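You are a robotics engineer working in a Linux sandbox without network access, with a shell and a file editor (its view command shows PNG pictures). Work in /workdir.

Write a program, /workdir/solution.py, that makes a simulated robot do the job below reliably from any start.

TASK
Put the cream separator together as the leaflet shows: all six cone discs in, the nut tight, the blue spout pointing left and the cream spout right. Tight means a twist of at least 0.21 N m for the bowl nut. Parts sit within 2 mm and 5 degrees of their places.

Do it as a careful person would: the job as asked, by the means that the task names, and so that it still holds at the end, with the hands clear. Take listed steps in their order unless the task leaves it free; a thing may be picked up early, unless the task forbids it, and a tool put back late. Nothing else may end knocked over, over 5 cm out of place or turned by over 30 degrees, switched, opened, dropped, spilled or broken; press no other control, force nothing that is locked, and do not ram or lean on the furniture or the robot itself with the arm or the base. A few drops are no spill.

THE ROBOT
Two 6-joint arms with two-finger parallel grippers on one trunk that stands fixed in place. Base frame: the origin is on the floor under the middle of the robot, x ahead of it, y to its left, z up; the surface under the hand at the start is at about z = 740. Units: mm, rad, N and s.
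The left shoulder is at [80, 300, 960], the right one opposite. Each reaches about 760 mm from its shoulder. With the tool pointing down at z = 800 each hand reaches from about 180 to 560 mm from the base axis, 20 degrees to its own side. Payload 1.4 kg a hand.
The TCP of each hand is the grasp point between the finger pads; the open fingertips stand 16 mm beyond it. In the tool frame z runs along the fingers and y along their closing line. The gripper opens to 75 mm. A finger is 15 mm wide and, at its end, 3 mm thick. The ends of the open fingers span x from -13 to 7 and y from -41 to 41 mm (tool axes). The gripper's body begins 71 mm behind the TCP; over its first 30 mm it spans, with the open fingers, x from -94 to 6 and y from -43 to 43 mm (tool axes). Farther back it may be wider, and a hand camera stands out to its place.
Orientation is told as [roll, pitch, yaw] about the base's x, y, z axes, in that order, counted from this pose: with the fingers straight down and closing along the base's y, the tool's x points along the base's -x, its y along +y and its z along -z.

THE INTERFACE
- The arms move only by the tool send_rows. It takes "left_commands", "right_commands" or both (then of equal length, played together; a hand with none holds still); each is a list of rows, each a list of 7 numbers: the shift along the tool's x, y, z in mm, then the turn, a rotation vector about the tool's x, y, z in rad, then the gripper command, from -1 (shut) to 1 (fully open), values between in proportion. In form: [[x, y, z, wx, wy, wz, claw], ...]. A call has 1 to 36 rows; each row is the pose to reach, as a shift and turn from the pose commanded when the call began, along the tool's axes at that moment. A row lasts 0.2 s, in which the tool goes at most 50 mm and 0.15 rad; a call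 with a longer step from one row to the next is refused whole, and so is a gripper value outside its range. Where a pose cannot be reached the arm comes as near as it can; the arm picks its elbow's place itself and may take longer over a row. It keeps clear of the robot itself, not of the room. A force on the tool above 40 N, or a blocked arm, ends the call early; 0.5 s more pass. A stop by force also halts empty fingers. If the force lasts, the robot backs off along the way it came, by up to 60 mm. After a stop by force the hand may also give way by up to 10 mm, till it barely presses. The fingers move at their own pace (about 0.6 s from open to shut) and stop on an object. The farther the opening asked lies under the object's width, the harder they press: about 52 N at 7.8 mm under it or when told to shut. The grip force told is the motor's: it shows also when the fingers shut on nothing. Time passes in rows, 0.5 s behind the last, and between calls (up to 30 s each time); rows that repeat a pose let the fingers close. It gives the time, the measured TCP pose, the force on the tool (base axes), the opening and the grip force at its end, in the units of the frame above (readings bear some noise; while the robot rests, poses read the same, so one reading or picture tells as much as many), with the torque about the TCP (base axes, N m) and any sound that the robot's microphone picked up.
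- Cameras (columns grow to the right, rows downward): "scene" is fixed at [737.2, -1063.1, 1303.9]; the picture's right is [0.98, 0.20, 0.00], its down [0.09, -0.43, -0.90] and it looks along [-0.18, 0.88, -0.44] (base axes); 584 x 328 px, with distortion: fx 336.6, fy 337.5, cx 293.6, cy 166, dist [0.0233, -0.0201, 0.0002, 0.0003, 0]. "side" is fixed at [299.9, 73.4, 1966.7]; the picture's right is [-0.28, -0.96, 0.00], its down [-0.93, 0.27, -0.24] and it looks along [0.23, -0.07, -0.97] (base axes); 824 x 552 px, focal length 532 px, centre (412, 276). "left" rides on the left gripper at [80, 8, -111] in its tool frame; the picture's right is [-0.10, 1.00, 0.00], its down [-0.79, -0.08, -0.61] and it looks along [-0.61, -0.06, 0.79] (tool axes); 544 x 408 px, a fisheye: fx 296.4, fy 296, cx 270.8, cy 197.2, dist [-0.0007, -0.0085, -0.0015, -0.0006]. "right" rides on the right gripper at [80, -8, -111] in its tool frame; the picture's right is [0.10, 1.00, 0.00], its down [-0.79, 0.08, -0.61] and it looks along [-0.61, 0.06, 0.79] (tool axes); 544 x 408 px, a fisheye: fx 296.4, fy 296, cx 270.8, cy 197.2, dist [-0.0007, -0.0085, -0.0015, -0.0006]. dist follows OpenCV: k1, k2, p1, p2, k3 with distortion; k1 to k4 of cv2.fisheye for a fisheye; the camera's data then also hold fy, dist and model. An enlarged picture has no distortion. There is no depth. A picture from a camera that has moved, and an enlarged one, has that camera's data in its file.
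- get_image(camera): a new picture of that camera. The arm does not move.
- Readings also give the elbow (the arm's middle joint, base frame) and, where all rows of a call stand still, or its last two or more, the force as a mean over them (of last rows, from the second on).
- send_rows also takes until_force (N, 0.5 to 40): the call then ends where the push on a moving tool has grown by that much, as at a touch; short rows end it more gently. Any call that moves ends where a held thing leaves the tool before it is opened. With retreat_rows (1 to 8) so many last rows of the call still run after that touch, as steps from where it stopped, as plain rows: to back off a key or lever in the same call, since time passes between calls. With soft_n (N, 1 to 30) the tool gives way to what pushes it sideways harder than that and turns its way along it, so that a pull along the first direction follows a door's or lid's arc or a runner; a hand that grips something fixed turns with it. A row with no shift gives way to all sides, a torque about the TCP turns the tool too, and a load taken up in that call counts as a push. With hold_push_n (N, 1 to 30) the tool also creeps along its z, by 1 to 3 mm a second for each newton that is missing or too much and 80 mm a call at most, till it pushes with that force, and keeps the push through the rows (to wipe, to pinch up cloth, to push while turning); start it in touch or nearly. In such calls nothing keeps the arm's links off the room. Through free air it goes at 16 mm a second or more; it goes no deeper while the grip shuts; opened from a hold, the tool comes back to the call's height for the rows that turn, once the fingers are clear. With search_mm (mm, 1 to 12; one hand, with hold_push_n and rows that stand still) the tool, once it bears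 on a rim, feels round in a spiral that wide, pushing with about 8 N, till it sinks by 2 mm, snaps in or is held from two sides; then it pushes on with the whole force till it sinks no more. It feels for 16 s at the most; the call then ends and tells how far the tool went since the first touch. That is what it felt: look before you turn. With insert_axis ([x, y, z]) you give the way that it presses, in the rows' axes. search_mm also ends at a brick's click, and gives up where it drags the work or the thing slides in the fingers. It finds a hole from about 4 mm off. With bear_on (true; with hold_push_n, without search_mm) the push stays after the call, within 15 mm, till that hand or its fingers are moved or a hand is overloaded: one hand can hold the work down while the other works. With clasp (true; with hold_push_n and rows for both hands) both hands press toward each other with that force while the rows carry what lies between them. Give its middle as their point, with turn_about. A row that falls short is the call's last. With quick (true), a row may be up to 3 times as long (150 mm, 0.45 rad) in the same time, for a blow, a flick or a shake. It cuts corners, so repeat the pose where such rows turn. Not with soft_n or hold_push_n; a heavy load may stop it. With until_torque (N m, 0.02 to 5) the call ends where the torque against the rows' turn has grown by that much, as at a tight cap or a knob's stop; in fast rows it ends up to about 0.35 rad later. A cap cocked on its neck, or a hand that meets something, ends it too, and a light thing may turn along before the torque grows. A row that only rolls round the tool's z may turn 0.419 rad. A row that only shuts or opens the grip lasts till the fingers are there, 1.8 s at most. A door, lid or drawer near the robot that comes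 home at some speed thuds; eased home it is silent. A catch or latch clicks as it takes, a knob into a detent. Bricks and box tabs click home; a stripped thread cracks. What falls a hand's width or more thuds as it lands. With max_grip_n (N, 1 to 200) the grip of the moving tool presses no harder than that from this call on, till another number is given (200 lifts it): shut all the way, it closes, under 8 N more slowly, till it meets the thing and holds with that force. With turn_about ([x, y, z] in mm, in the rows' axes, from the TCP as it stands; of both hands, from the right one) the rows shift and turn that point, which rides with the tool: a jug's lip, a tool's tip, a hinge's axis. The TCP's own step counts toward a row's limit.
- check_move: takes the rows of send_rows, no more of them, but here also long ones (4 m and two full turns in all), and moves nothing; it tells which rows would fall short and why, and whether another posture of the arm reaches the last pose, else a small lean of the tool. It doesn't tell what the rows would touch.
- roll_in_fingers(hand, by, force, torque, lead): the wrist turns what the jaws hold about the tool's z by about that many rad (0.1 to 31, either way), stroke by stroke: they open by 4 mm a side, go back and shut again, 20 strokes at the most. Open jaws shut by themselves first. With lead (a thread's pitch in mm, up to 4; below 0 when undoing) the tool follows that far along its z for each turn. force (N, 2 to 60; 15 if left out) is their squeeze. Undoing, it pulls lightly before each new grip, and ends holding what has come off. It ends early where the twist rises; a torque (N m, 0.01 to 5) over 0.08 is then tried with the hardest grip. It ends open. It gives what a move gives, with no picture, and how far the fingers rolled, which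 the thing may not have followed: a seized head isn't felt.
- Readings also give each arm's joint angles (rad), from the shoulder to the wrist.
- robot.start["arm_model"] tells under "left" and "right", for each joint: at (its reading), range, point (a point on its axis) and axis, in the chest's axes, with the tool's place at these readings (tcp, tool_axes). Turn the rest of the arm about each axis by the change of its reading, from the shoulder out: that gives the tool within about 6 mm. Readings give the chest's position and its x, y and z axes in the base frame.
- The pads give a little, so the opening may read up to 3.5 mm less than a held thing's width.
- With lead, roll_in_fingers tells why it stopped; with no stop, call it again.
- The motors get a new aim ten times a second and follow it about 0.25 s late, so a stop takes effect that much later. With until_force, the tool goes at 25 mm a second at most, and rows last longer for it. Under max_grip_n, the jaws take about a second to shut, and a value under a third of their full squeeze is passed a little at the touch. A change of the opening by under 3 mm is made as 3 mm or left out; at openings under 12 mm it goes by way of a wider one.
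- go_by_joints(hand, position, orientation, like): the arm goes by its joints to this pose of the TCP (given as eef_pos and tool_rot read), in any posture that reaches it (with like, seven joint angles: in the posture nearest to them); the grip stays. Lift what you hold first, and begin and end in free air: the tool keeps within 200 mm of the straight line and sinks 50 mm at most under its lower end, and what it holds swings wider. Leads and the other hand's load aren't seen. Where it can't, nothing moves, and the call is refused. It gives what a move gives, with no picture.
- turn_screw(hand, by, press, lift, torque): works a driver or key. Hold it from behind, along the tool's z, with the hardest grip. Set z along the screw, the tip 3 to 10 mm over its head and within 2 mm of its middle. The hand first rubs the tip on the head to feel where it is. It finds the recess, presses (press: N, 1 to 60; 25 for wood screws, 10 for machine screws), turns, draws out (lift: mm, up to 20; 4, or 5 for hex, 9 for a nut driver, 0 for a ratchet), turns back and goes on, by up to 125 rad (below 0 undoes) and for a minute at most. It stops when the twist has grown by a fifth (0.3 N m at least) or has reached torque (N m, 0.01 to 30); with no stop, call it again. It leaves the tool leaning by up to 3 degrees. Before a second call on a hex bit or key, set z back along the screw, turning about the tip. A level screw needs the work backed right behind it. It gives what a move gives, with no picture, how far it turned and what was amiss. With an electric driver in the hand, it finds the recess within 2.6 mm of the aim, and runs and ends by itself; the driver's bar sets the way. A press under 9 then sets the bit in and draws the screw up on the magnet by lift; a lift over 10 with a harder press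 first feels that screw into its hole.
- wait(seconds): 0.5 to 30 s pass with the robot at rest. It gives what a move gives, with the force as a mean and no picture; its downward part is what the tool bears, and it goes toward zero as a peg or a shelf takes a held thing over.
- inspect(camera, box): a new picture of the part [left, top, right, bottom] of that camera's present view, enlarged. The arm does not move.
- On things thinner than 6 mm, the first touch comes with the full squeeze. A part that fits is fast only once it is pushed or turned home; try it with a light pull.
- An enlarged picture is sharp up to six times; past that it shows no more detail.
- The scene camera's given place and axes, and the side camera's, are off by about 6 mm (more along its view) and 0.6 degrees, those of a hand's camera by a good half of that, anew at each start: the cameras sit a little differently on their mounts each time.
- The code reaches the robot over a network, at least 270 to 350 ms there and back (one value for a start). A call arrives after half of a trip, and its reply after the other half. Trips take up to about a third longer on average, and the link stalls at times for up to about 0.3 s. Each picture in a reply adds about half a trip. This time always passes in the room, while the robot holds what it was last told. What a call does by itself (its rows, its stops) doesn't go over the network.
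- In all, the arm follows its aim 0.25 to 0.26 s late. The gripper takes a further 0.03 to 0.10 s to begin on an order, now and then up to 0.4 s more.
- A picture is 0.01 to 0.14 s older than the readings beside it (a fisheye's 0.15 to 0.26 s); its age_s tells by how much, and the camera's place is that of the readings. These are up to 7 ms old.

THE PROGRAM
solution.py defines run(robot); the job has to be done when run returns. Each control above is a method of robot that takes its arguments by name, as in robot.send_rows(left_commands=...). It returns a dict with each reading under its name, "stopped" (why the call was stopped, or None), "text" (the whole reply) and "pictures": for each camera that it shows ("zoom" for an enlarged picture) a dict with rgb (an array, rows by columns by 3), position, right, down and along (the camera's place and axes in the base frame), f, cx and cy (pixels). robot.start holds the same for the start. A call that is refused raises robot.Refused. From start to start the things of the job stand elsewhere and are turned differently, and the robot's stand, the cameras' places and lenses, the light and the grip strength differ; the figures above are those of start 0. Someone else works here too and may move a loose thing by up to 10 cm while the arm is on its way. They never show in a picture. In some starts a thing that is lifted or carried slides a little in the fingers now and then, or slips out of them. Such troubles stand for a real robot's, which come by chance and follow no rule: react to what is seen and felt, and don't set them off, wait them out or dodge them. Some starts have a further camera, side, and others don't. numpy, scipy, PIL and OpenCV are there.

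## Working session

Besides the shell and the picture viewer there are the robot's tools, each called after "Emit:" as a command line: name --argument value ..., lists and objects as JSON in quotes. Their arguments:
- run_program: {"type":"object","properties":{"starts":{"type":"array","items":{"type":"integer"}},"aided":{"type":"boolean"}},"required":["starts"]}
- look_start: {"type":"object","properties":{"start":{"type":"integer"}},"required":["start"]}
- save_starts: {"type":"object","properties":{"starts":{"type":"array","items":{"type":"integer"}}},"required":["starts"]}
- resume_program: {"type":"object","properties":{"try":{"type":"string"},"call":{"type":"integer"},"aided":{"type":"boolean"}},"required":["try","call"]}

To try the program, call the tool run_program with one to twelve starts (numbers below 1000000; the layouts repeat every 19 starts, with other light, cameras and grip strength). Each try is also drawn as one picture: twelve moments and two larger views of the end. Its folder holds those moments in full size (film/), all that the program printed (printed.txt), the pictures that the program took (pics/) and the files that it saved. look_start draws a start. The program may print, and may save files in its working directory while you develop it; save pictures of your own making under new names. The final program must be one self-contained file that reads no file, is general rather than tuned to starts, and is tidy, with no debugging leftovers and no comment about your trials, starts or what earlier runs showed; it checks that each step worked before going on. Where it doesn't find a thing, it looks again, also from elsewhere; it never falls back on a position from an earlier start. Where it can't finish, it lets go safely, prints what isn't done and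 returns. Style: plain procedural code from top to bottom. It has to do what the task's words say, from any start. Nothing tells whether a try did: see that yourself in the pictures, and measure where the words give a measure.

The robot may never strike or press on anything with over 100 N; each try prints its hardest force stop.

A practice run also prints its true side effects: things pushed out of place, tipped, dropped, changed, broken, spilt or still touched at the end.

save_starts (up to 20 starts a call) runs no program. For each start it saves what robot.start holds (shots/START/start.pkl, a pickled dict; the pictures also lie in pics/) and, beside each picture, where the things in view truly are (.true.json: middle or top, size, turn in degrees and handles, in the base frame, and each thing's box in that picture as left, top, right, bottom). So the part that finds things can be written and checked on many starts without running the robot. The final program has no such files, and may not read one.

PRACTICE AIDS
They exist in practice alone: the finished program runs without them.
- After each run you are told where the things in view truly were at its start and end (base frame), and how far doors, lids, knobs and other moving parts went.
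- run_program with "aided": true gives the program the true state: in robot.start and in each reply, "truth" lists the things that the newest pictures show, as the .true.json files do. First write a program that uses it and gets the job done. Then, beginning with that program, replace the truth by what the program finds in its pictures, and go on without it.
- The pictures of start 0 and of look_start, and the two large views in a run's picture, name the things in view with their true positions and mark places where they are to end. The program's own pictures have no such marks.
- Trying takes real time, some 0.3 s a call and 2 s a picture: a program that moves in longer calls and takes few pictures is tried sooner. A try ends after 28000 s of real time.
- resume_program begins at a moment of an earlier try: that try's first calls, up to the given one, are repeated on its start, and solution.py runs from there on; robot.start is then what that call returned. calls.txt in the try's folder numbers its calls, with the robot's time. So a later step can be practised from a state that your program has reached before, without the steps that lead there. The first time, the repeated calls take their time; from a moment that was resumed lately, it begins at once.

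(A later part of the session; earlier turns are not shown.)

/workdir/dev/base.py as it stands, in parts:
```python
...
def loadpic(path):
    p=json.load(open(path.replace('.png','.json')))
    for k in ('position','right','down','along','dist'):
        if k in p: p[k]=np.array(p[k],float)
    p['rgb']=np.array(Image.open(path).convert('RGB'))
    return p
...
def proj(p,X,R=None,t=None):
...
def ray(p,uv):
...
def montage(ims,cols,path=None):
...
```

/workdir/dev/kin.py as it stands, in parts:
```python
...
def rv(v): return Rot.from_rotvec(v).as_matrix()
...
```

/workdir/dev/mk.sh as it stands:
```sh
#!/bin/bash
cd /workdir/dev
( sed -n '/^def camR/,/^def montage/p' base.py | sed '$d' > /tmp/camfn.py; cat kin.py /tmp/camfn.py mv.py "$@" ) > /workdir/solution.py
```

View /workdir/tmp/a.png

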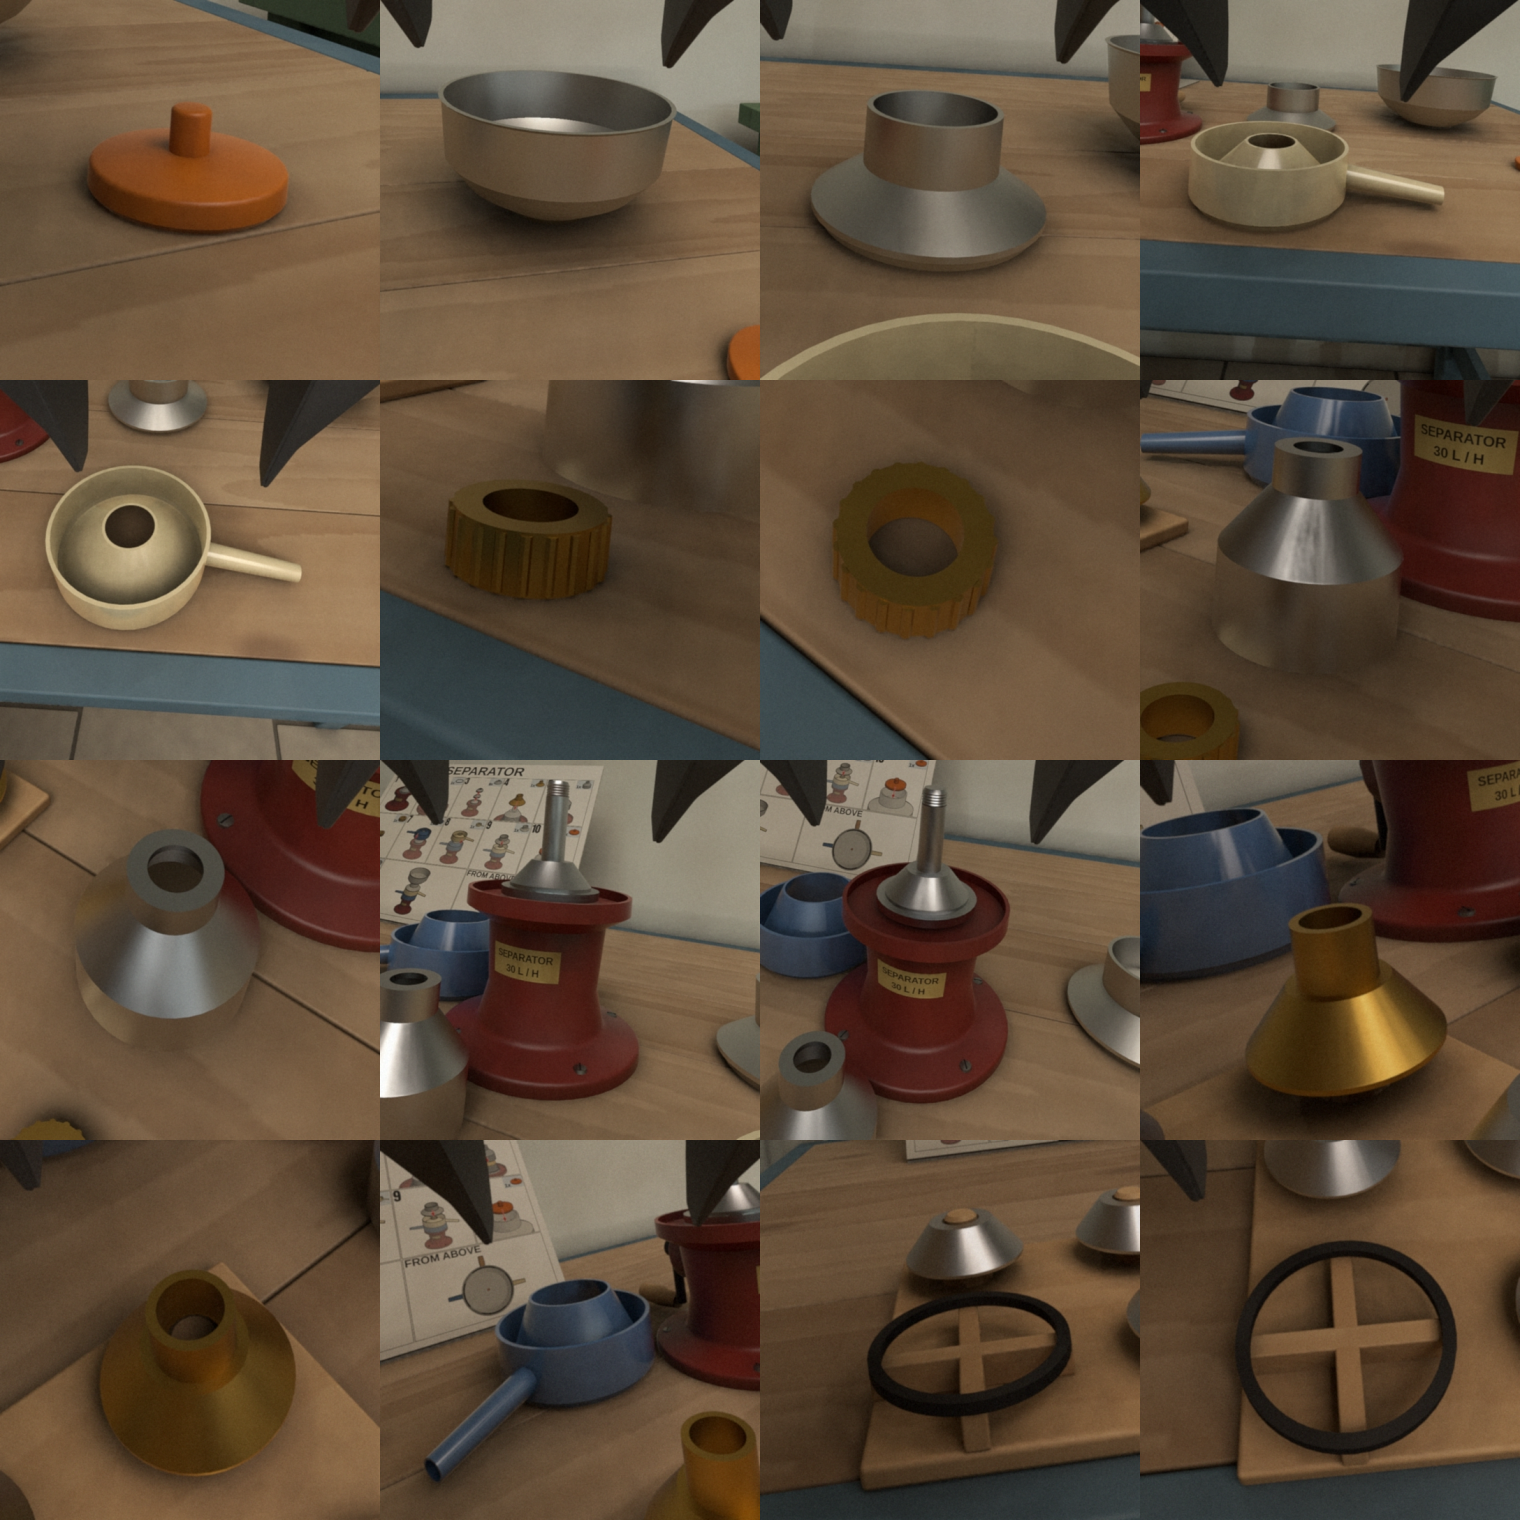

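```bash
cd /workdir; cat > dev/shape.py <<'E'
import sys; sys.path.insert(0,'/workdir/dev')
from base import *; from kin import *
from scipy.optimize import least_squares
def hidden(P,eye,prof):
    """P (n,3) and eye in the part's frame: which points does the turned profile hide?"""
    d=eye-P; r0,z0=prof[:,0],prof[:,1]; r1,z1=np.roll(r0,-1),np.roll(z0,-1)
    out=np.zeros(len(P),bool); dd=d[:,0]**2+d[:,1]**2; pd=P[:,0]*d[:,0]+P[:,1]*d[:,1]; pp=P[:,0]**2+P[:,1]**2
    with np.errstate(all='ignore'):
        for a0,b0,a1,b1 in zip(r0,z0,r1,z1):
            if a0<=0 and a1<=0: continue
            if abs(b1-b0)<0.05:
                s=(b0-P[:,2])/d[:,2]; rr=pp+2*s*pd+s*s*dd
                out|=(s>0)&(s<1)&(rr>min(a0,a1)**2)&(rr<max(a0,a1)**2)
            else:
                k=(a1-a0)/(b1-b0); u=a0+k*(P[:,2]-b0); v=k*d[:,2]
                A=dd-v*v; B=pd-u*v; root=np.sqrt(B*B-A*(pp-u*u))
                for s in ((-B-root)/A,(-B+root)/A):
                    z=P[:,2]+s*d[:,2]; out|=(s>0)&(s<1)&(z>min(b0,b1))&(z<max(b0,b1))
    return out
def samples(prof,circles,eye,step):
    n=len(prof); seg=np.roll(prof,-1,0)-prof; L=np.linalg.norm(seg,axis=1)+1e-9; N=np.c_[seg[:,1],-seg[:,0]]/L[:,None]
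    out=[]
    for i in circles:
        m=max(12,int(2*np.pi*prof[i,0]/step)); a=np.arange(m)*2*np.pi/m; b=N[i]+N[i-1]; b/=np.linalg.norm(b)
        out.append(np.c_[np.full(m,i),np.zeros(m),a,np.zeros(m),np.tile(b,(m,1))])
    e=np.hypot(eye[0],eye[1]); a0=np.arctan2(eye[1],eye[0])
    for i in range(n):
        if N[i,0]<0.2 or prof[i,0]<=0 or L[i]<2: continue
        c=(N[i]@prof[i]-N[i,1]*eye[2])/(N[i,0]*e)
        if abs(c)>=0.98: continue
        m=max(1,int(L[i]/step)); f=(np.arange(m)+0.5)/m
        for sg in (-1,1): out.append(np.c_[np.full(m,i),f,np.full(m,a0+sg*np.arccos(c)),np.ones(m),np.tile(N[i],(m,1))])
    s=np.vstack(out); P,T=pts(prof,s); off=np.c_[s[:,4]*np.cos(s[:,2]),s[:,4]*np.sin(s[:,2]),s[:,5]]
    return s[~hidden(P+0.1*off,eye,prof)]
def pts(prof,s):
    i=s[:,0].astype(int); seg=np.roll(prof,-1,0)[i]-prof[i]; q=prof[i]+seg*s[:,1:2]; c,n=np.cos(s[:,2]),np.sin(s[:,2])
    P=np.c_[q[:,0]*c,q[:,0]*n,q[:,1]]; seg=seg/(np.linalg.norm(seg,axis=1,keepdims=True)+1e-9)
    T=np.where(s[:,3:4]>0,np.c_[seg[:,0]*c,seg[:,0]*n,seg[:,1]],np.c_[-n,c,0*c]); return P,T
def prep(p,blur=0.8):
    return cv2.GaussianBlur(np.sqrt(p['rgb'].astype(np.float32)+4),(0,0),blur)
def strips(im,uv,nr,half,along=2):
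    d=np.arange(-half-1,half+2,dtype=np.float32); t=np.c_[-nr[:,1],nr[:,0]]; acc=0
    for k in range(-along,along+1):
        q=(uv+k*t)[:,None,:]+d[None,:,None]*nr[:,None,:]
        acc=acc+cv2.remap(im,q[...,0].astype(np.float32),q[...,1].astype(np.float32),cv2.INTER_LINEAR,borderMode=cv2.BORDER_REPLICATE)
    return np.linalg.norm(acc[:,2:]-acc[:,:-2],axis=2)/(2*along+1)
def outline(p,R,t,prof,circ,px=4):
    """R,t: part -> world"""
    eye=(p['position']-t)@R; s=samples(prof,circ,eye,px*np.linalg.norm(eye)/p['f']); P,T=pts(prof,s)
    uv=proj(p,P@R.T+t); tg=proj(p,(P+0.05*T)@R.T+t)-uv; ln=np.linalg.norm(tg,axis=1); nr=np.c_[tg[:,1],-tg[:,0]]/ln[:,None]
    H,W=p['rgb'].shape[:2]; ok=(uv[:,0]>3)&(uv[:,0]<W-4)&(uv[:,1]>3)&(uv[:,1]<H-4)
    return s[ok],uv[ok],nr[ok]
def coarse(p,uv,nr,rng):
    im=prep(p,2.0); gx=cv2.Sobel(im,-1,1,0)/8; gy=cv2.Sobel(im,-1,0,1)/8; H,W=im.shape[:2]
    sc=0; b=np.round(np.arctan2(nr[:,1],nr[:,0])/np.pi*12).astype(int)%12
    for k in range(12):
        if not (b==k).any(): continue
        c,s=np.cos(k*np.pi/12),np.sin(k*np.pi/12)
        g=np.linalg.norm(gx*c+gy*s,axis=2); o=np.linalg.norm(-gx*s+gy*c,axis=2); g=np.maximum(g-1.5*o,0); g=g/(g+0.08)
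        T=np.zeros((H,W),np.float32); q=np.round(uv[b==k]).astype(int); np.add.at(T,(q[:,1],q[:,0]),1)
        sc=sc+cv2.matchTemplate(np.pad(g,rng).astype(np.float32),T,cv2.TM_CCORR)
    y,x=np.unravel_index(np.argmax(sc),sc.shape); return np.array([x-rng,y-rng],float)
def edges(im,uv,nr,half):
    g=strips(im,uv,nr,half); d=np.arange(-half,half+1)
    pk=np.zeros_like(g,bool); pk[:,1:-1]=(g[:,1:-1]>=g[:,:-2])&(g[:,1:-1]>g[:,2:])
    sc=np.where(pk,g/(g+0.3)*np.exp(-0.5*(d/(half*0.6))**2),0); i=np.clip(np.argmax(sc,1),1,2*half-1); n=np.arange(len(g))
    a,b,c=g[n,i-1],g[n,i],g[n,i+1]; off=d[i]+np.clip(0.5*(a-c)/np.minimum(a-2*b+c,-1e-6),-0.5,0.5)
    return off,np.where(sc[n,i]>0,b*b/(b*b+0.2**2),0)
def fitshape(views,make,par,free,circ,halves=(14,10,7,5,4,3,3),X0=None,shift=True):
    """views: list of [pic, t]; make(par)->profile"""
    par=dict(par); poses=[]
    for p,t in views:
        R=np.eye(3); t=np.array(t,float)
        if shift:
            s,uv,nr=outline(p,R,t,np.array(make(par),float),circ); d=coarse(p,uv,nr,90); c=proj(p,t)
            r0,r1=ray(p,c),ray(p,c+d); Q=rv(np.cross(r0,r1)); R=Q@R; t=p['position']+Q@(t-p['position'])
        poses.append((R,t))
    ims=[prep(p) for p,_ in views]; par0=dict(par)
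    for it,half in enumerate(halves):
        prof=np.array(make(par),float); obs=[]
        for (p,_),im,(R,t) in zip(views,ims,poses):
            s,uv,nr=outline(p,R,t,prof,circ); off,w=edges(im,uv,nr,half); obs.append((s,uv+nr*off[:,None],nr,np.sqrt(w)))
        def un(x):
            q=dict(par); q.update({k:par[k]+x[i] for i,k in enumerate(free)}); o=len(free)
            return q,[(R@rv([x[o+5*i]*0.01,x[o+5*i+1]*0.01,0]),t+x[o+5*i+2:o+5*i+5]) for i,(R,t) in enumerate(poses)]
        def res(x):
            q,ps=un(x); pr=np.array(make(q),float); out=[]
            for (p,_),(R,t),(s,m,nr,w) in zip(views,ps,obs):
                out.append(((proj(p,pts(pr,s)[0]@R.T+t)-m)*nr).sum(1)*w)
            return np.concatenate(out+[[(q[k]-par0[k])*0.1 for k in free],x[len(free):]*0.05])
        r=least_squares(res,np.zeros(len(free)+5*len(views)),loss='cauchy',f_scale=half/5,max_nfev=15)
        par,poses=un(r.x)
    return par,poses,np.median(np.abs(r.fun))
def draw(p,R,t,prof,circ,im=None,col=(0,255,0)):
    im=(255*(p['rgb']/255.)**0.7).astype(np.uint8) if im is None else im
    s,uv,nr=outline(p,R,t,np.array(prof,float),circ,px=6)
    for u in uv: cv2.circle(im,(int(round(u[0]*8)),int(round(u[1]*8))),6,col,-1,cv2.LINE_AA,3)
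    return im
E
cat > dev/meas1.py <<'E'
from shape import *
L9=pickle.load(open('/workdir/runs/009_start0/log.pkl','rb')); L8=pickle.load(open('/workdir/runs/008_start0/log.pkl','rb'))
Z=lambda n:loadpic(f'/workdir/runs/002_start0/pics/{n:03d}_zoom.png')
class O:
    def __init__(s,d): s.__dict__=d
def M(f): return lambda d:f(O(d))
J={
'disc':(M(lambda p:[(28,0),(30,0),(30,p.e),(p.rt,p.h),(p.rh,p.h),(p.rh,15)]),dict(e=1.5,rt=16,h=18,rh=9.7),[1,2,3,4],[(L8[24],[394,235,760]),(L8[26],[394,235,760]),(Z(13),[394,235,760]),(Z(14),[392,59,760]),(L9[29],[485,322,760])]),
'neck':(M(lambda p:[(28,0),(30,0),(30,p.e),(p.rt,p.h),(p.rn,p.h),(p.rn,p.H),(p.rh,p.H),(p.rh,15)]),dict(e=1.5,rt=16,h=18,rh=9.7,rn=12.5,H=36),[1,2,3,4,5,6],[(L9[23],[482,58,760]),(L9[25],[482,58,760]),(Z(14),[482,58,760])]),
'ring':(M(lambda p:[(p.ri,0),(36,0),(36,p.h),(p.ri,p.h)]),dict(ri=31.5,h=4),[0,1,2,3],[(L9[29],[395,323,760]),(L9[31],[395,323,760]),(L8[28],[395,323,760]),(L8[30],[395,323,760])]),
'hood':(M(lambda p:[(33,0),(35,0),(35,p.a),(p.rn,p.b),(p.rn,p.H),(p.rh,p.H),(p.rh,55)]),dict(a=31,b=54,rn=16,H=67,rh=9.5),[1,2,3,4,5],[(L9[15],[479,-68,740]),(L9[17],[479,-68,740]),(Z(14),[479,-68,740]),(Z(17),[479,-68,740])]),
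'nut':(M(lambda p:[(p.rh,0),(p.r,0),(p.r,12),(p.rh,12)]),dict(r=14.7,rh=9),[0,1,2,3],[(L9[11],[395,-79,740]),(L9[13],[395,-79,740]),(Z(14),[395,-79,740])]),
'float':(M(lambda p:[(0,0),(29,p.z0),(29,p.a),(p.rk,p.b),(p.rk,p.H),(0,p.H)]),dict(z0=0,a=8,b=10,rk=6,H=25),[1,2,3,4],[(L9[1],[526,-559,740]),(Z(16),[526,-559,740]),(Z(19),[526,-559,740])]),
'chamber':(M(lambda p:[(0,0),(p.rs,0),(p.rs,p.s),(61.5,p.s),(61.5,p.a),(p.rc,p.b),(p.rc,56),(p.ri,56),(p.ri,p.fl),(0,p.fl)]),dict(rs=57,s=5,a=8,rc=35,b=25,ri=32,fl=26),[1,3,4,5,6,7,8],[(L9[5],[648,-283,740]),(Z(10),[648,-283,740]),(Z(19),[648,-283,740])]),
'can':(M(lambda p:[(0,0),(p.rf,0),(p.rf,p.f),(p.rw,p.w),(88,86),(p.ri,86),(p.rj,p.j),(25,12),(0,12)]),dict(rf=30,f=10,rw=84,w=40,ri=85,rj=81,j=42),[1,2,3,4,5,6],[(L9[3],[707,-496,740]),(Z(11),[707,-496,740]),(Z(19),[707,-496,740])]),
'cream':(M(lambda p:[(50,0),(p.rs,0),(p.rs,p.s),(61.5,p.s),(61.5,p.H),(p.ri,p.H),(p.ri,p.fl),(p.rb,p.fl),(p.rt,p.T),(p.rh,p.T)]),dict(rs=57,s=5,H=42,ri=58.5,fl=8,rb=50,rt=19,T=42,rh=17),[1,3,4,5,6,7,8,9],[(L9[7],[440,-275,740]),(L9[9],[440,-275,740]),(Z(15),[440,-275,740]),(Z(18),[440,-275,740])]),
'milk':(M(lambda p:[(50,0),(p.rs,0),(p.rs,p.s),(61.5,p.s),(61.5,p.H),(p.ri,p.H),(p.ri,p.fl),(p.rb,p.fl),(p.rt,60),(p.rh,60)]),dict(rs=57,s=5,H=40,ri=58.5,fl=8,rb=50,rt=32,rh=30),[1,3,4,5,6,7,8,9],[(L9[27],[663,20,740]),(Z(9),[663,20,740])]),
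'base':(M(lambda p:[(0,0),(p.rf,0),(p.rf,p.zf),(p.r1,p.z1),(p.r2,p.z2),(p.r3,p.z3),(p.R,p.z3),(p.R,p.zt),(p.Ri,p.zt),(p.Ri,p.zi),(p.rb,p.zi),(p.rb,p.zb),(p.rc,p.zb),(p.rc,p.zc),(p.rd,p.zd),(9,p.zd),(p.rs,p.zd),(p.rs,p.zs),(p.rp,p.zp),(0,p.zp)]),dict(rf=70,zf=8,r1=50,z1=16,r2=42,z2=35,r3=42,z3=86,R=61.5,zt=98,Ri=58.5,zi=92,rb=37,zb=102,rc=31,zc=104,rd=16,zd=121,rs=9,zs=178,rp=7.5,zp=180),[1,6,7,8,11,13,14,16,18],[(L9[19],[597,-104,740]),(L9[21],[597,-104,740]),(Z(8),[597,-104,740]),(Z(17),[597,-104,740])]),
}
if __name__=='__main__':
    ims=[]
    for n in sys.argv[1:]:
        make,par,circ,views=J[n]
        q,poses,r=fitshape(views,make,par,[k for k in par if not(n=='base' and k in('R','zt'))],circ)
        print(n,{k:round(float(v),2) for k,v in q.items()},round(r,2))
        for (p,t0),(R,t) in zip(views,poses):
            print('    ',t.round(1),np.degrees(R[:2,2]).round(1))
            im=draw(p,R,t,make(q),circ); uv=outline(p,R,t,np.array(make(q),float),circ)[1]; c=(uv.min(0)+uv.max(0))/2; h=(uv.max(0)-uv.min(0)).max()/2+15
            im=cv2.warpAffine(im,np.array([[200/h,0,200-c[0]*200/h],[0,200/h,200-c[1]*200/h]]),(400,400))
            ims.append(im[::-1,::-1] if 'cam' in p else im)
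    montage(ims,4,'/workdir/tmp/a.png')
E
cd dev; time python3 meas1.py disc neck ring hood
```

```text
disc {'e': 1.47, 'rt': 16.03, 'h': 18.22, 'rh': 9.48} 0.12
     [388.3 234.4 750.4] [2.  2.2]
     [387.6 249.  749.5] [ 4.7 -1. ]
     [391.5 232.1 754.8] [-0.1 -0.1]
     [389.5  55.7 755.9] [-0.  0.]
     [478.2 319.7 744.3] [2.  2.9]
neck {'e': 0.09, 'rt': 15.76, 'h': 17.63, 'rh': 9.38, 'rn': 12.04, 'H': 35.09} 0.52
     [475.   59.5 749. ] [3.2 0.8]
     [472.7  63.  759.3] [-0.8  0.6]
     [479.3  54.8 759.1] [-0.2  0.1]
ring {'ri': 31.53, 'h': 3.96} 0.5
     [390.8 317.9 745.2] [3.2 1.8]
     [385.4 319.  756.2] [5.1 1. ]
     [397.8 315.  749. ] [2.8 0.9]
     [396.1 318.5 747.8] [2.2 2. ]
hood {'a': 29.99, 'b': 52.11, 'rn': 16.51, 'H': 67.09, 'rh': 9.43} 0.16
     [478.2 -61.6 742.4] [-0.  -0.7]
     [477.5 -60.2 739.8] [ 0.8 -2.5]
     [476.9 -71.8 734.5] [-0.  -0.1]
     [471.8 -70.9 722.1] [0.  1.2]
real	0m12.038s
user	0m16.154s
sys	0m0.482s
```

View /workdir/tmp/a.png

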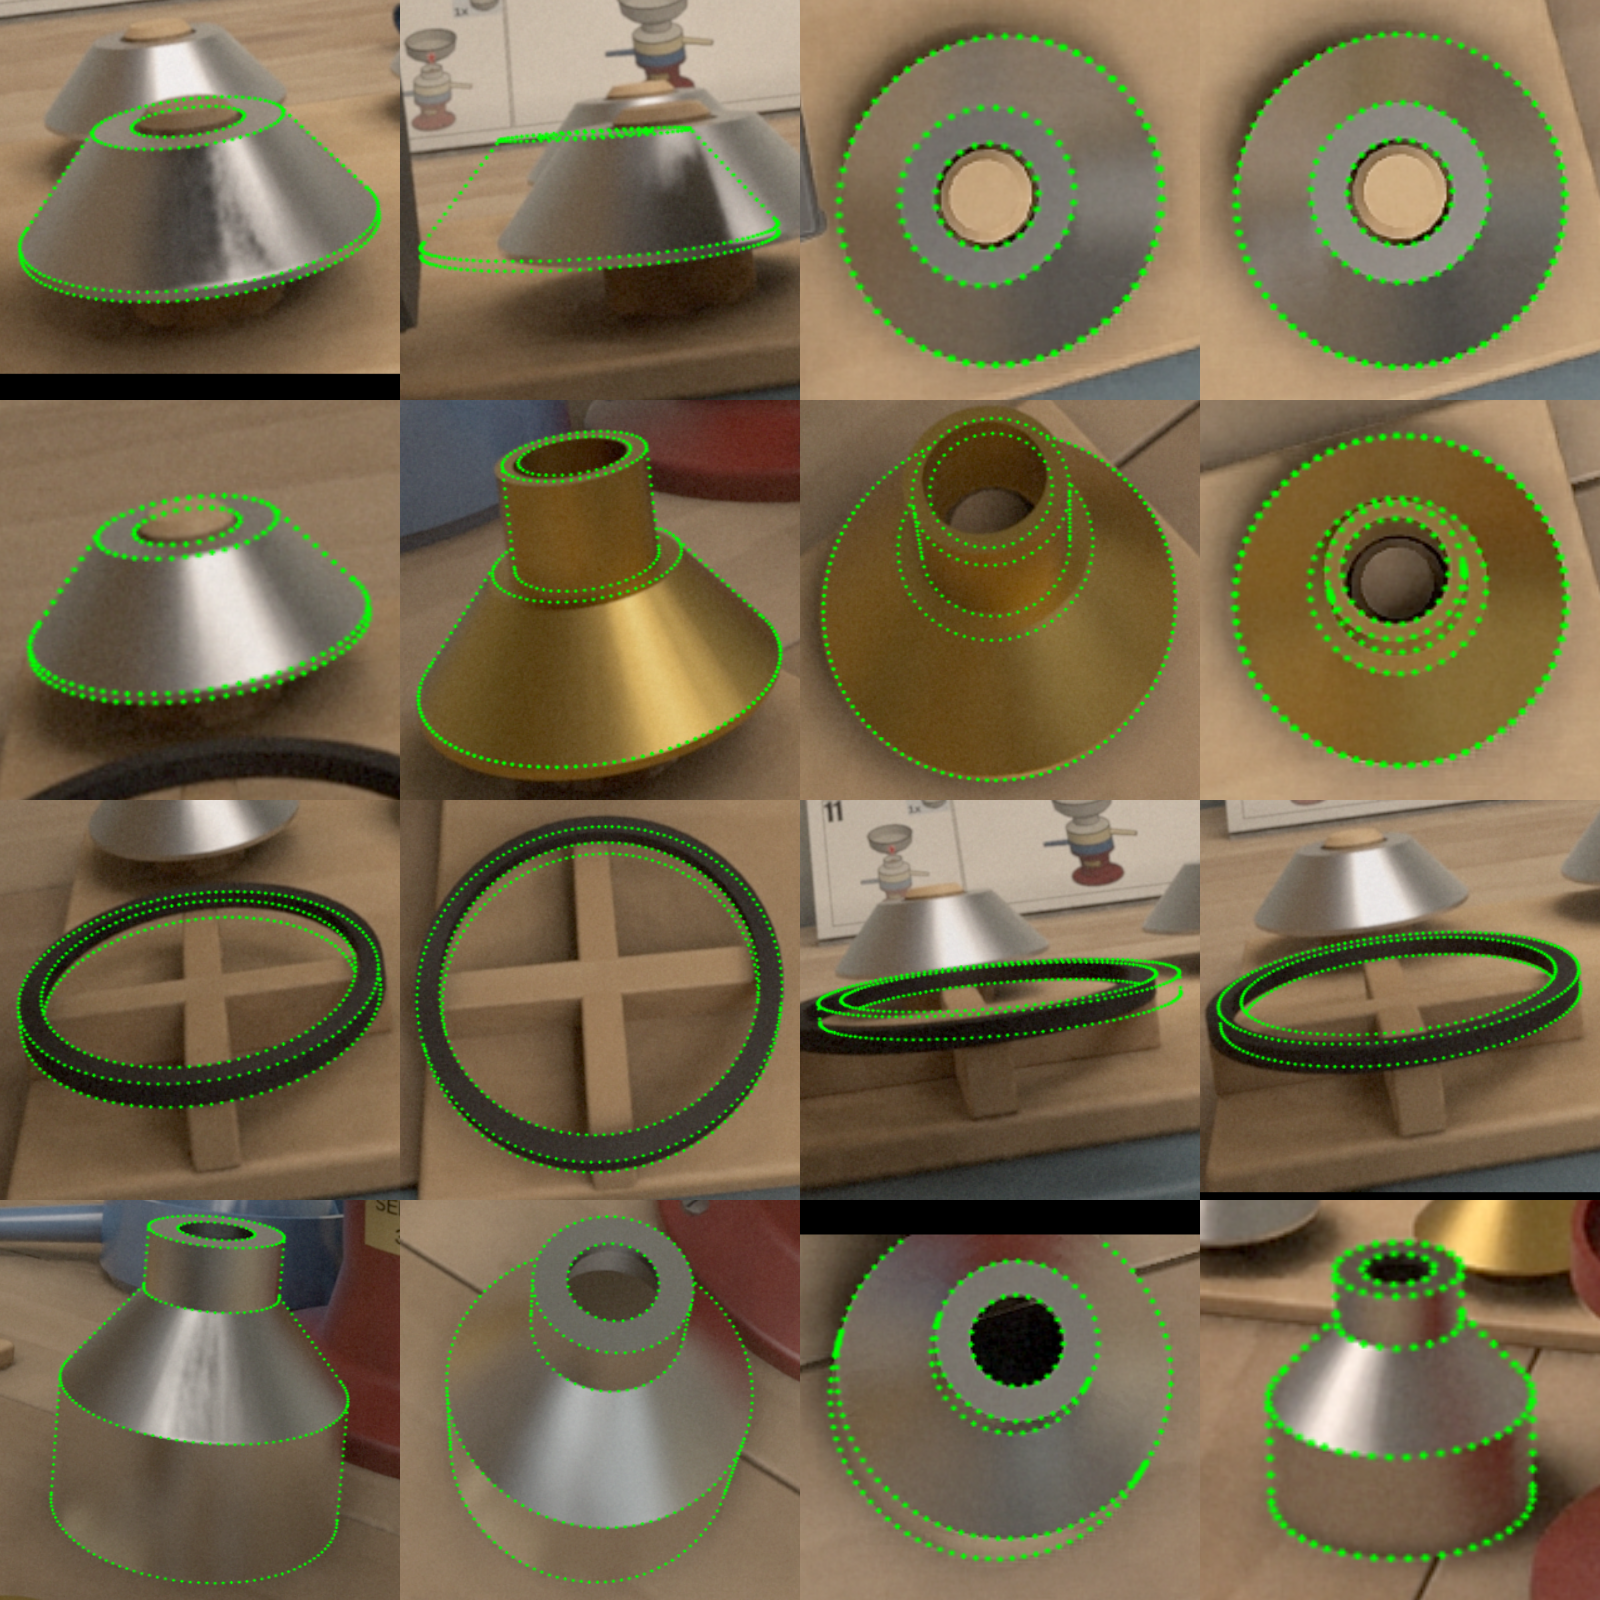

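```bash
cd /workdir; cat > dev/match.py <<'E'
from shape import *
BINS=12
def edge_maps(p):
    if 'thin' in p: return
    im=cv2.GaussianBlur(np.sqrt(p['rgb'].astype(np.float32)+4),(0,0),0.9); p['soft']=im
    gx=cv2.Sobel(im,-1,1,0)/8; gy=cv2.Sobel(im,-1,0,1)/8
    xx,xy,yy=[cv2.GaussianBlur(a.sum(2),(0,0),0.8) for a in (gx*gx,gx*gy,gy*gy)]
    mag=np.hypot(xx-yy,2*xy)**0.5; ang=0.5*np.arctan2(2*xy,xx-yy)
    p['noise']=float(np.percentile(np.sqrt(xx+yy),35))
    H,W=mag.shape; X,Y=np.meshgrid(np.arange(W,dtype=np.float32),np.arange(H,dtype=np.float32)); c,s=np.cos(ang),np.sin(ang)
    at=lambda k:cv2.remap(mag,X+k*c,Y+k*s,cv2.INTER_LINEAR,borderMode=cv2.BORDER_REPLICATE)
    top=(mag>=at(1))&(mag>=at(-1)); sharp=mag-0.7*np.minimum(at(3),at(-3))
    e=top*sharp**2/(sharp**2+(2.0*p['noise']+0.03)**2)/np.maximum(np.abs(c),np.abs(s))
    b=ang*BINS/np.pi
    p['thin']=[(e*np.clip(1.5-np.abs((b-k+BINS/2)%BINS-BINS/2),0,1)).astype(np.float32) for k in range(BINS)]; p['level']={}
def level(p,s):
    if s not in p['level']:
        k=max(1,int(s//2)); H,W=p['thin'][0].shape; out=[]
        for e in p['thin']:
            if k>1: e=cv2.resize(e[:H//k*k,:W//k*k],None,fx=1/k,fy=1/k,interpolation=cv2.INTER_AREA)
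            a=cv2.GaussianBlur(e,(0,0),s/k)*s*2.5; a=np.minimum(a,1.0); n=int(8*s/k)|1
            out.append(np.pad(a-0.7*cv2.blur(a,(n,n)),1))
        p['level'][s]=(k,np.array(out))
    return p['level'][s]
def score(p,s,uv,b,w):
    k,M=level(p,s); _,H,W=M.shape
    x=np.clip((uv[...,0]+0.5)/k+1,0,W-1).astype(np.int32); y=np.clip((uv[...,1]+0.5)/k+1,0,H-1).astype(np.int32)
    return M.ravel()[(b*H+y)*W+x]@w
def jac(p,X,c):
    uv=proj(p,X); D=np.stack([proj(p,X+e*0.1)-uv for e in np.eye(3)],-1)/0.1
    return uv,np.concatenate([D,np.cross((X-c)[:,None,:],D)],-1)
def search(p,X,nr,w,c,L,keep=4):
    """L: 6xk square root of the prior of (shift, turn about c)"""
    edge_maps(p); uv,J=jac(p,X,c); J=J@L; w=w/w.sum()
    Jn=np.einsum('ni,nik->nk',nr,J); ev,V=np.linalg.eigh((Jn*w[:,None]).T@Jn); sd=np.sqrt(np.maximum(ev,1e-9))
    J=(J@V).astype(np.float32); uv=uv.astype(np.float32); b=np.round(np.arctan2(nr[:,1],nr[:,0])*BINS/np.pi).astype(np.int32)%BINS
    Jf=J.reshape(-1,len(sd)).T; w=w.astype(np.float32)
    def val(Z,s): return score(p,s,uv+(Z.astype(np.float32)@Jf).reshape(len(Z),-1,2),b,w)-0.004*(Z*Z).sum(1)
    s=1
    while s<16 and np.prod(np.maximum(1,5*sd/s))>6000: s*=2
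    ax=[np.linspace(-2.6,2.6,n) if n>1 else [0.] for n in np.round(5.2*sd/s).astype(int)]
    Z=np.stack(np.meshgrid(*ax),-1).reshape(-1,len(sd)); Z=Z[(Z*Z).sum(1)<12]; v=val(Z,s); rng=np.random.default_rng(0)
    def best(Z,v,n,gap):
        o=np.argsort(-v)[:600]; Z,v=Z[o],v[o]; live=np.ones(len(Z),bool); k=[]
        while live.any() and len(k)<n:
            i=np.argmax(live); k.append(i); live&=np.linalg.norm((Z-Z[i])*sd,axis=1)>gap
        return Z[k],v[k]
    n=24
    while True:
        Z,v=best(Z,v,n,1.5*s); s2=max(1,s//2); v=val(Z,s2)
        for f in (0.6,0.4,0.25):
            C=Z[:,None]+rng.normal(size=(len(Z),50,len(sd)))*np.minimum(f*s/sd,f*1.3); cv=val(C.reshape(-1,len(sd)),s2).reshape(len(Z),-1)
            i=cv.argmax(1); k=np.arange(len(Z)); up=cv[k,i]>v; Z[up]=C[k,i][up]; v=np.maximum(v,cv[k,i])
        if s==1: break
        s=s2; n=max(8,n*2//3)
    Z,v=best(Z,v,keep,1.5); return Z@V.T@L.T,v
def weights(prof,s,eye,crease):
    i=s[:,0].astype(int); seg=np.roll(prof,-1,0)-prof; P,_=pts(prof,s); d=eye-P; rad=d[:,0]*np.cos(s[:,2])+d[:,1]*np.sin(s[:,2])
    f=lambda g:(g[:,1]*rad-g[:,0]*d[:,2])>0
    return np.where((s[:,3]==0)&f(seg[i])&f(seg[i-1]),crease,1.0)
def lock(p,R,t,prof,circ,crease=0.6,sp=6,sa=0.04):
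    for rnd in range(2):
        s,uv,nr=outline(p,R,t,prof,circ,px=5); X=pts(prof,s)[0]@R.T+t; c=X.mean(0); w=weights(prof,s,(p['position']-t)@R,crease)
        a=c-p['position']; K=np.array([[0,a[2],-a[1]],[-a[2],0,a[0]],[a[1],-a[0],0]])
        hand=p.get('cam') in('left','right'); d=np.linalg.norm(a)
        L=np.block([[np.eye(3)*sp,K*(sa if hand else 0.008)],[np.zeros((3,3)),np.eye(3)*(sa if hand else 0.008)]])
        if rnd: L=np.diag([1.5]*3+[0.025 if hand else 0.008]*3); L[:3,:3]+=np.outer(a,a)/d/d*d*0.015
        x,v=search(p,X,nr,w,c,L); Q=rv(x[0,3:]); R=Q@R; t=c+Q@(t-c)+x[0,:3]
    return R,t,v
def fitshape2(views,make,par,free,circ,halves,crease=0.6,poses=None):
    par=dict(par); par0=dict(par)
    if poses is None:
        poses=[lock(p,np.eye(3),np.array(t,float),np.array(make(par),float),circ,crease)[:2] for p,t in views]
    ims=[prep(p) for p,_ in views]
    for it,half in enumerate(halves):
        prof=np.array(make(par),float); obs=[]
        for (p,_),im,(R,t) in zip(views,ims,poses):
            s,uv,nr=outline(p,R,t,prof,circ); off,w=edges(im,uv,nr,half); w=w*weights(prof,s,(p['position']-t)@R,crease); obs.append((s,uv+nr*off[:,None],nr,np.sqrt(w)))
        def un(x):
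            q=dict(par); q.update({k:par[k]+x[i] for i,k in enumerate(free)}); o=len(free)
            return q,[(R@rv([x[o+5*i]*0.01,x[o+5*i+1]*0.01,0]),t+x[o+5*i+2:o+5*i+5]) for i,(R,t) in enumerate(poses)]
        def res(x):
            q,ps=un(x); pr=np.array(make(q),float); out=[]
            for (p,_),(R,t),(s,m,nr,w) in zip(views,ps,obs):
                out.append(((proj(p,pts(pr,s)[0]@R.T+t)-m)*nr).sum(1)*w)
            return np.concatenate(out+[[(q[k]-par0[k])*0.1 for k in free],x[len(free):]*0.05])
        r=least_squares(res,np.zeros(len(free)+5*len(views)),loss='cauchy',f_scale=half/5,max_nfev=15)
        par,poses=un(r.x)
    return par,poses,np.median(np.abs(r.fun))
E
cat > dev/meas2.py <<'E'
from match import *
from meas1 import J
import time
ims=[]
OV=eval(open('over.txt').read())
for n in sys.argv[1:]:
    make,par,circ,views=J[n]; par=dict(par); par.update(OV.get(n,{}))
    q,poses,r=fitshape2(views,make,par,[k for k in par if not(n=='base' and k in('R','zt'))],circ,(8,6,4,3,3) if n not in('ring',) else (4,3,3),0.05 if n=='ring' else 0.6)
    print(repr(n),':',{k:round(float(v),2) for k,v in q.items()},', #',round(r,2))
    for (p,t0),(R,t) in zip(views,poses):
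        print('    ',t.round(1),np.degrees(R[:2,2]).round(1),end='')
        im=draw(p,R,t,make(q),circ); uv=outline(p,R,t,np.array(make(q),float),circ)[1]; c=(uv.min(0)+uv.max(0))/2; h=(uv.max(0)-uv.min(0)).max()/2+15
        im=cv2.warpAffine(im,np.array([[160/h,0,160-c[0]*160/h],[0,160/h,160-c[1]*160/h]]),(320,320))
        ims.append(im[::-1,::-1] if 'cam' in p else im)
    print()
montage(ims,5,'/workdir/tmp/a.png')
E
cd dev; echo "{}" > over.txt; time python3 meas2.py disc neck ring nut float chamber
```

```text
'disc' : {'e': 1.43, 'rt': 16.04, 'h': 18.14, 'rh': 9.47} , # 0.12
     [388.2 234.4 750.6] [2.  2.2]     [389.4 236.5 750.5] [2.  2.1]     [391.5 232.1 754.6] [-0.1 -0.1]     [389.6  55.7 755.8] [-0.  0.]     [478.1 319.7 744.4] [1.9 2.9]
'neck' : {'e': 1.45, 'rt': 16.01, 'h': 18.23, 'rh': 9.46, 'rn': 12.51, 'H': 36.26} , # 0.16
     [474.1  60.2 748. ] [3.2 1.8]     [472.2  63.5 760.1] [ 2.2 -0. ]     [479.9  54.8 754.4] [-0.1  0. ]Traceback (most recent call last):
  File "/workdir/dev/meas2.py", line 8, in <module>
    q,poses,r=fitshape2(views,make,par,[k for k in par if not(n=='base' and k in('R','zt'))],circ,(8,6,4,3,3) if n not in('ring',) else (4,3,3),0.05 if n=='ring' else 0.6)
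              ~~~~~~~~~^^^^^^^^^^^^^^^^^^^^^^^^^^^^^^^^^^^^^^^^^^^^^^^^^^^^^^^^^^^^^^^^^^^^^^^^^^^^^^^^^^^^^^^^^^^^^^^^^^^^^^^^^^^^^^^^^^^^^^^^^^^^^^^^^^^^^^^^^^^^^^^^^^^^
  File "/workdir/dev/match.py", line 73, in fitshape2
    poses=[lock(p,np.eye(3),np.array(t,float),np.array(make(par),float),circ,crease)[:2] for p,t in views]
           ~~~~^^^^^^^^^^^^^^^^^^^^^^^^^^^^^^^^^^^^^^^^^^^^^^^^^^^^^^^^^^^^^^^^^^^^^
  File "/workdir/dev/match.py", line 68, in lock
    x,v=search(p,X,nr,w,c,L); Q=rv(x[0,3:]); R=Q@R; t=c+Q@(t-c)+x[0,:3]
        ~~~~~~^^^^^^^^^^^^^^
  File "/workdir/dev/match.py", line 42, in search
    Z=np.stack(np.meshgrid(*ax),-1).reshape(-1,len(sd)); Z=Z[(Z*Z).sum(1)<12]; v=val(Z,s); rng=np.random.default_rng(0)
                                                                                 ~~~^^^^^
  File "/workdir/dev/match.py", line 38, in val
    def val(Z,s): return score(p,s,uv+(Z.astype(np.float32)@Jf).reshape(len(Z),-1,2),b,w)-0.004*(Z*Z).sum(1)
                                      ~~~~~~~~~~~~~~~~~~~~~~~~~~~~~~~~~^^^^^^^^^^^^^
ValueError: cannot reshape array of size 0 into shape (0,newaxis,2)

real	0m3.523s
user	0m5.795s
sys	0m0.476s
```

View /workdir/tmp/a.png

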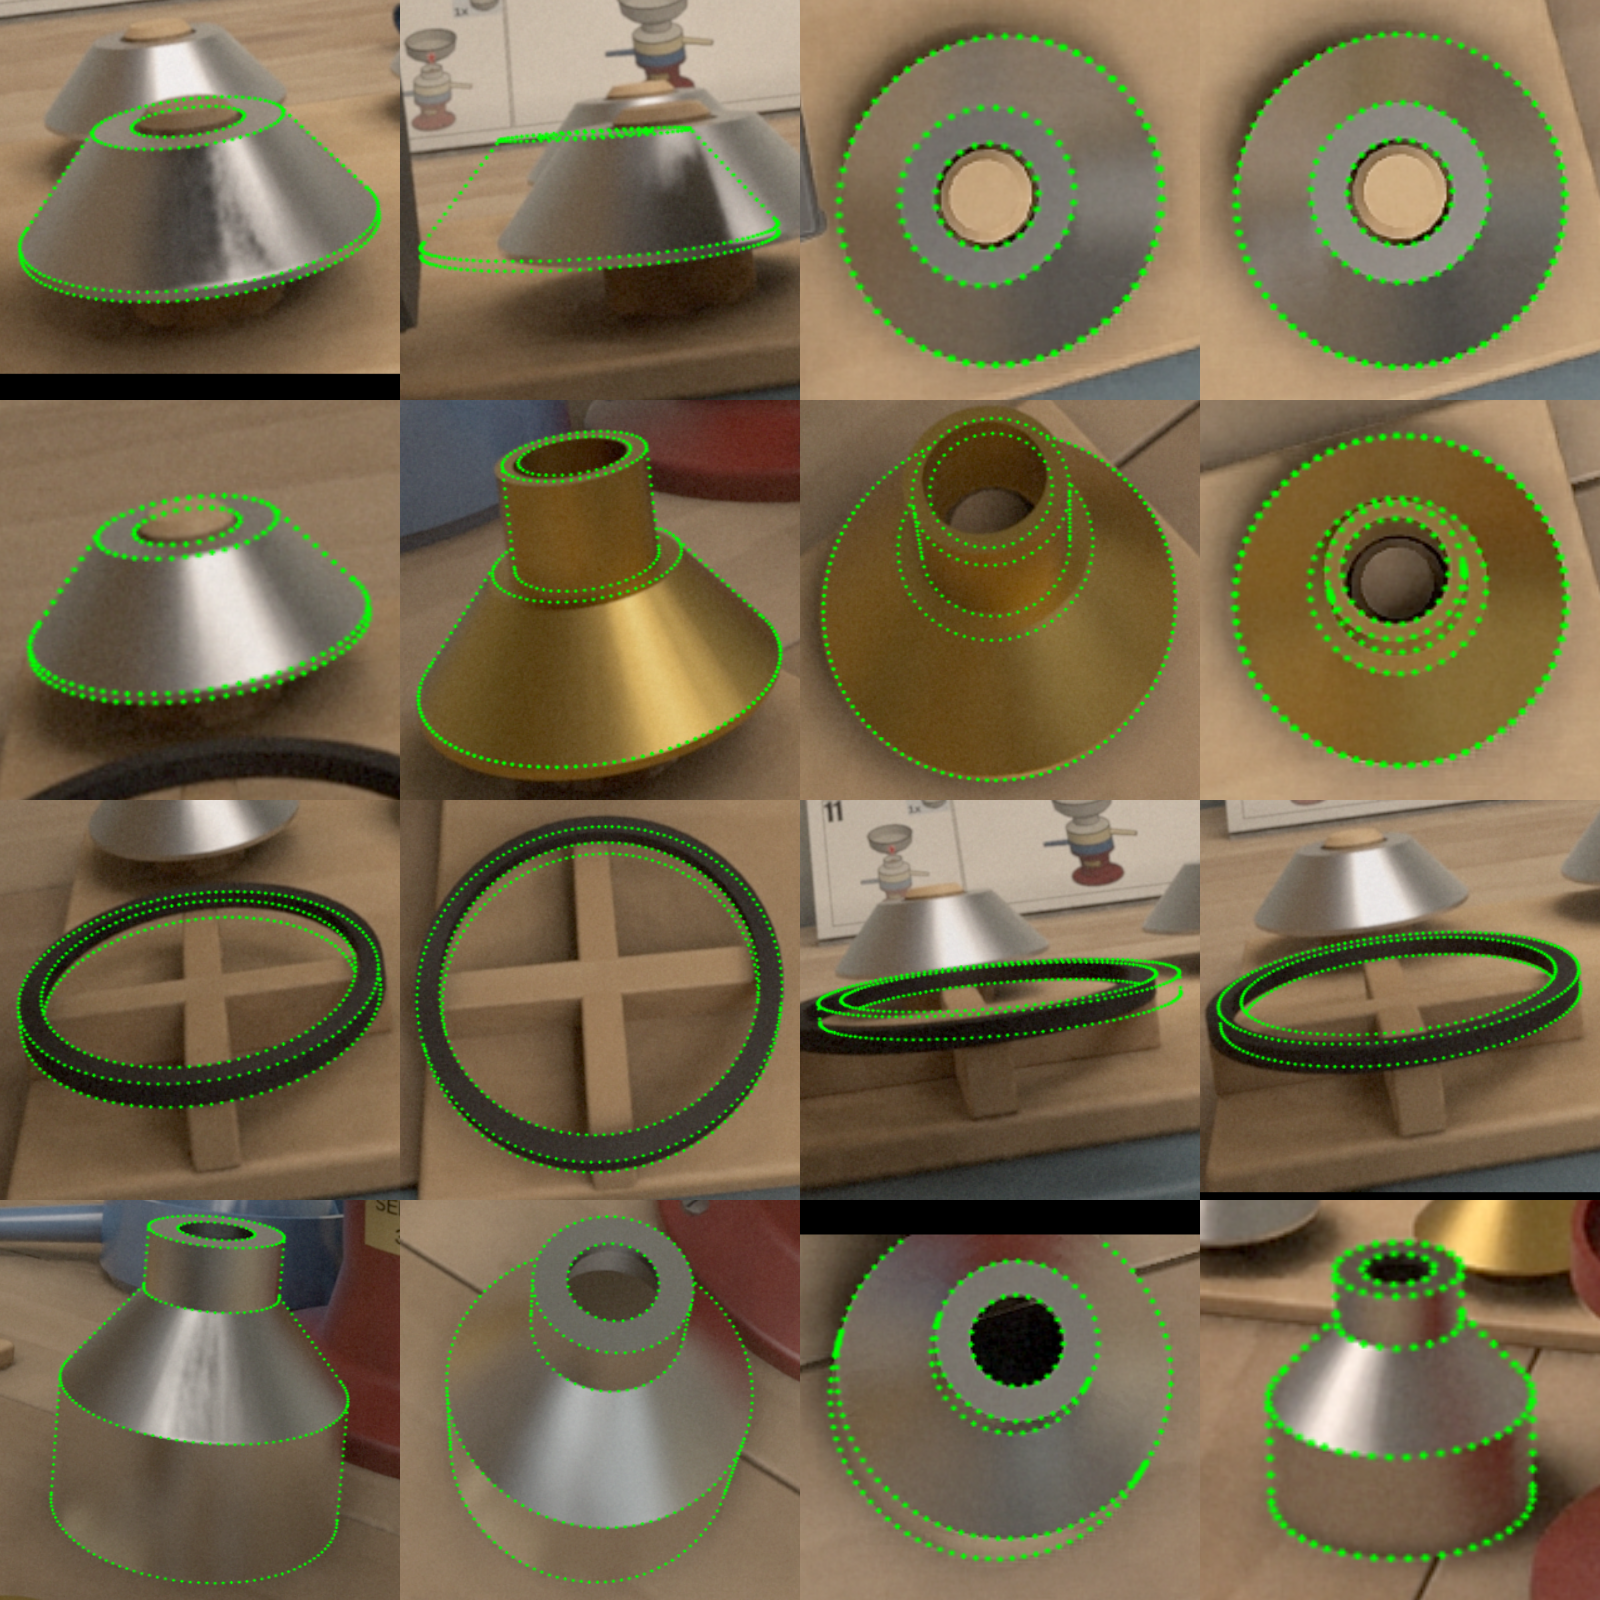

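```bash
cd /workdir/dev; python3 - <<'E'
s=open('match.py').read()
s=s.replace("ax=[np.linspace(-2.6,2.6,n) if n>1 else [0.] for n in np.round(5.2*sd/s).astype(int)]","ax=[(np.arange(n)-(n-1)/2)*5.4/n for n in np.maximum(1,np.round(5.2*sd/s)).astype(int)]")
open('match.py','w').write(s)
E
time python3 meas2.py ring nut float chamber can cream milk base
```

```text
'ring' : {'ri': 31.66, 'h': 3.86} , # 0.12
     [388.1 317.2 747.9] [2.  2.9]     [385.3 319.  759. ] [2.3 0.9]     [389.8 321.6 749.8] [2.2 2.9]     [389.2 320.1 749.8] [2.2 2.9]
'nut' : {'r': 15.11, 'rh': 9.31} , # 0.22
     [392.1 -71.8 742.2] [ 0.1 -0.7]     [392.1 -73.9 740.6] [ 0.8 -0.3]     [392.8 -84.2 738.9] [-4.2  7.2]
'float' : {'z0': 0.03, 'a': 8.13, 'b': 10.74, 'rk': 5.87, 'H': 24.09} , # 0.36
     [ 531.8 -563.4  743.5] [-0.8  1.2]     [ 527.5 -572.8  717.9] [ 0.8 -0.2]     [ 517.3 -553.9  720.4] [0.2 1.1]
'chamber' : {'rs': 56.64, 's': 5.9, 'a': 8.88, 'rc': 36.02, 'b': 26.02, 'ri': 32.9, 'fl': 25.94} , # 0.13
     [ 650.7 -276.7  740.4] [ 0.  -0.2]     [ 645.4 -286.7  735.7] [0. 0.]     [ 641.2 -282.9  723.8] [0.2 0.8]
'can' : {'rf': 31.22, 'f': 15.03, 'rw': 84.56, 'w': 41.89, 'ri': 84.5, 'rj': 79.37, 'j': 42.51} , # 0.17
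     [ 724.  -492.8  741.2] [-1.1  0.5]     [ 700.9 -493.8  747.6] [-0.   0.1]     [ 702.4 -504.   733.7] [0.1 0.6]
'cream' : {'rs': 61.59, 's': -0.05, 'H': 36.14, 'ri': 58.45, 'fl': 3.26, 'rb': 50.67, 'rt': 18.72, 'T': 35.77, 'rh': 18.77} , # 0.15
     [ 440.8 -268.5  748.1] [-0.3 -0.1]     [ 441.4 -268.7  745.5] [-0.1 -1.9]     [ 437.7 -279.7  741.8] [0.  0.1]     [ 433.9 -280.2  732.2] [0.2 0.9]
'milk' : {'rs': 52.04, 's': 5.64, 'H': 41.81, 'ri': 58.46, 'fl': 8.54, 'rb': 50.23, 'rt': 32.99, 'rh': 30.85} , # 0.12
     [654.3  23.3 725.4] [3.5 1.8]     [660.2  16.1 735.6] [-0.1  0.1]
'base' : {'rf': 70.83, 'zf': 8.0, 'r1': 48.92, 'z1': 15.6, 'r2': 40.59, 'z2': 36.07, 'r3': 44.3, 'z3': 86.05, 'R': 61.5, 'zt': 98.0, 'Ri': 58.5, 'zi': 92.0, 'rb': 37.03, 'zb': 100.08, 'rc': 30.92, 'zc': 102.68, 'rd': 15.95, 'zd': 120.17, 'rs': 8.82, 'zs': 177.55, 'rp': 7.35, 'zp': 181.05} , # 0.18
     [595.8 -92.  751.2] [-0.4 -0.1]     [595.3 -88.8 746.9] [ 0.2 -1. ]     [ 592.8 -103.7  743.5] [-0.1  0. ]     [ 589.  -108.8  733.4] [0.1 1.3]
real	0m13.488s
user	0m23.218s
sys	0m1.137s
```

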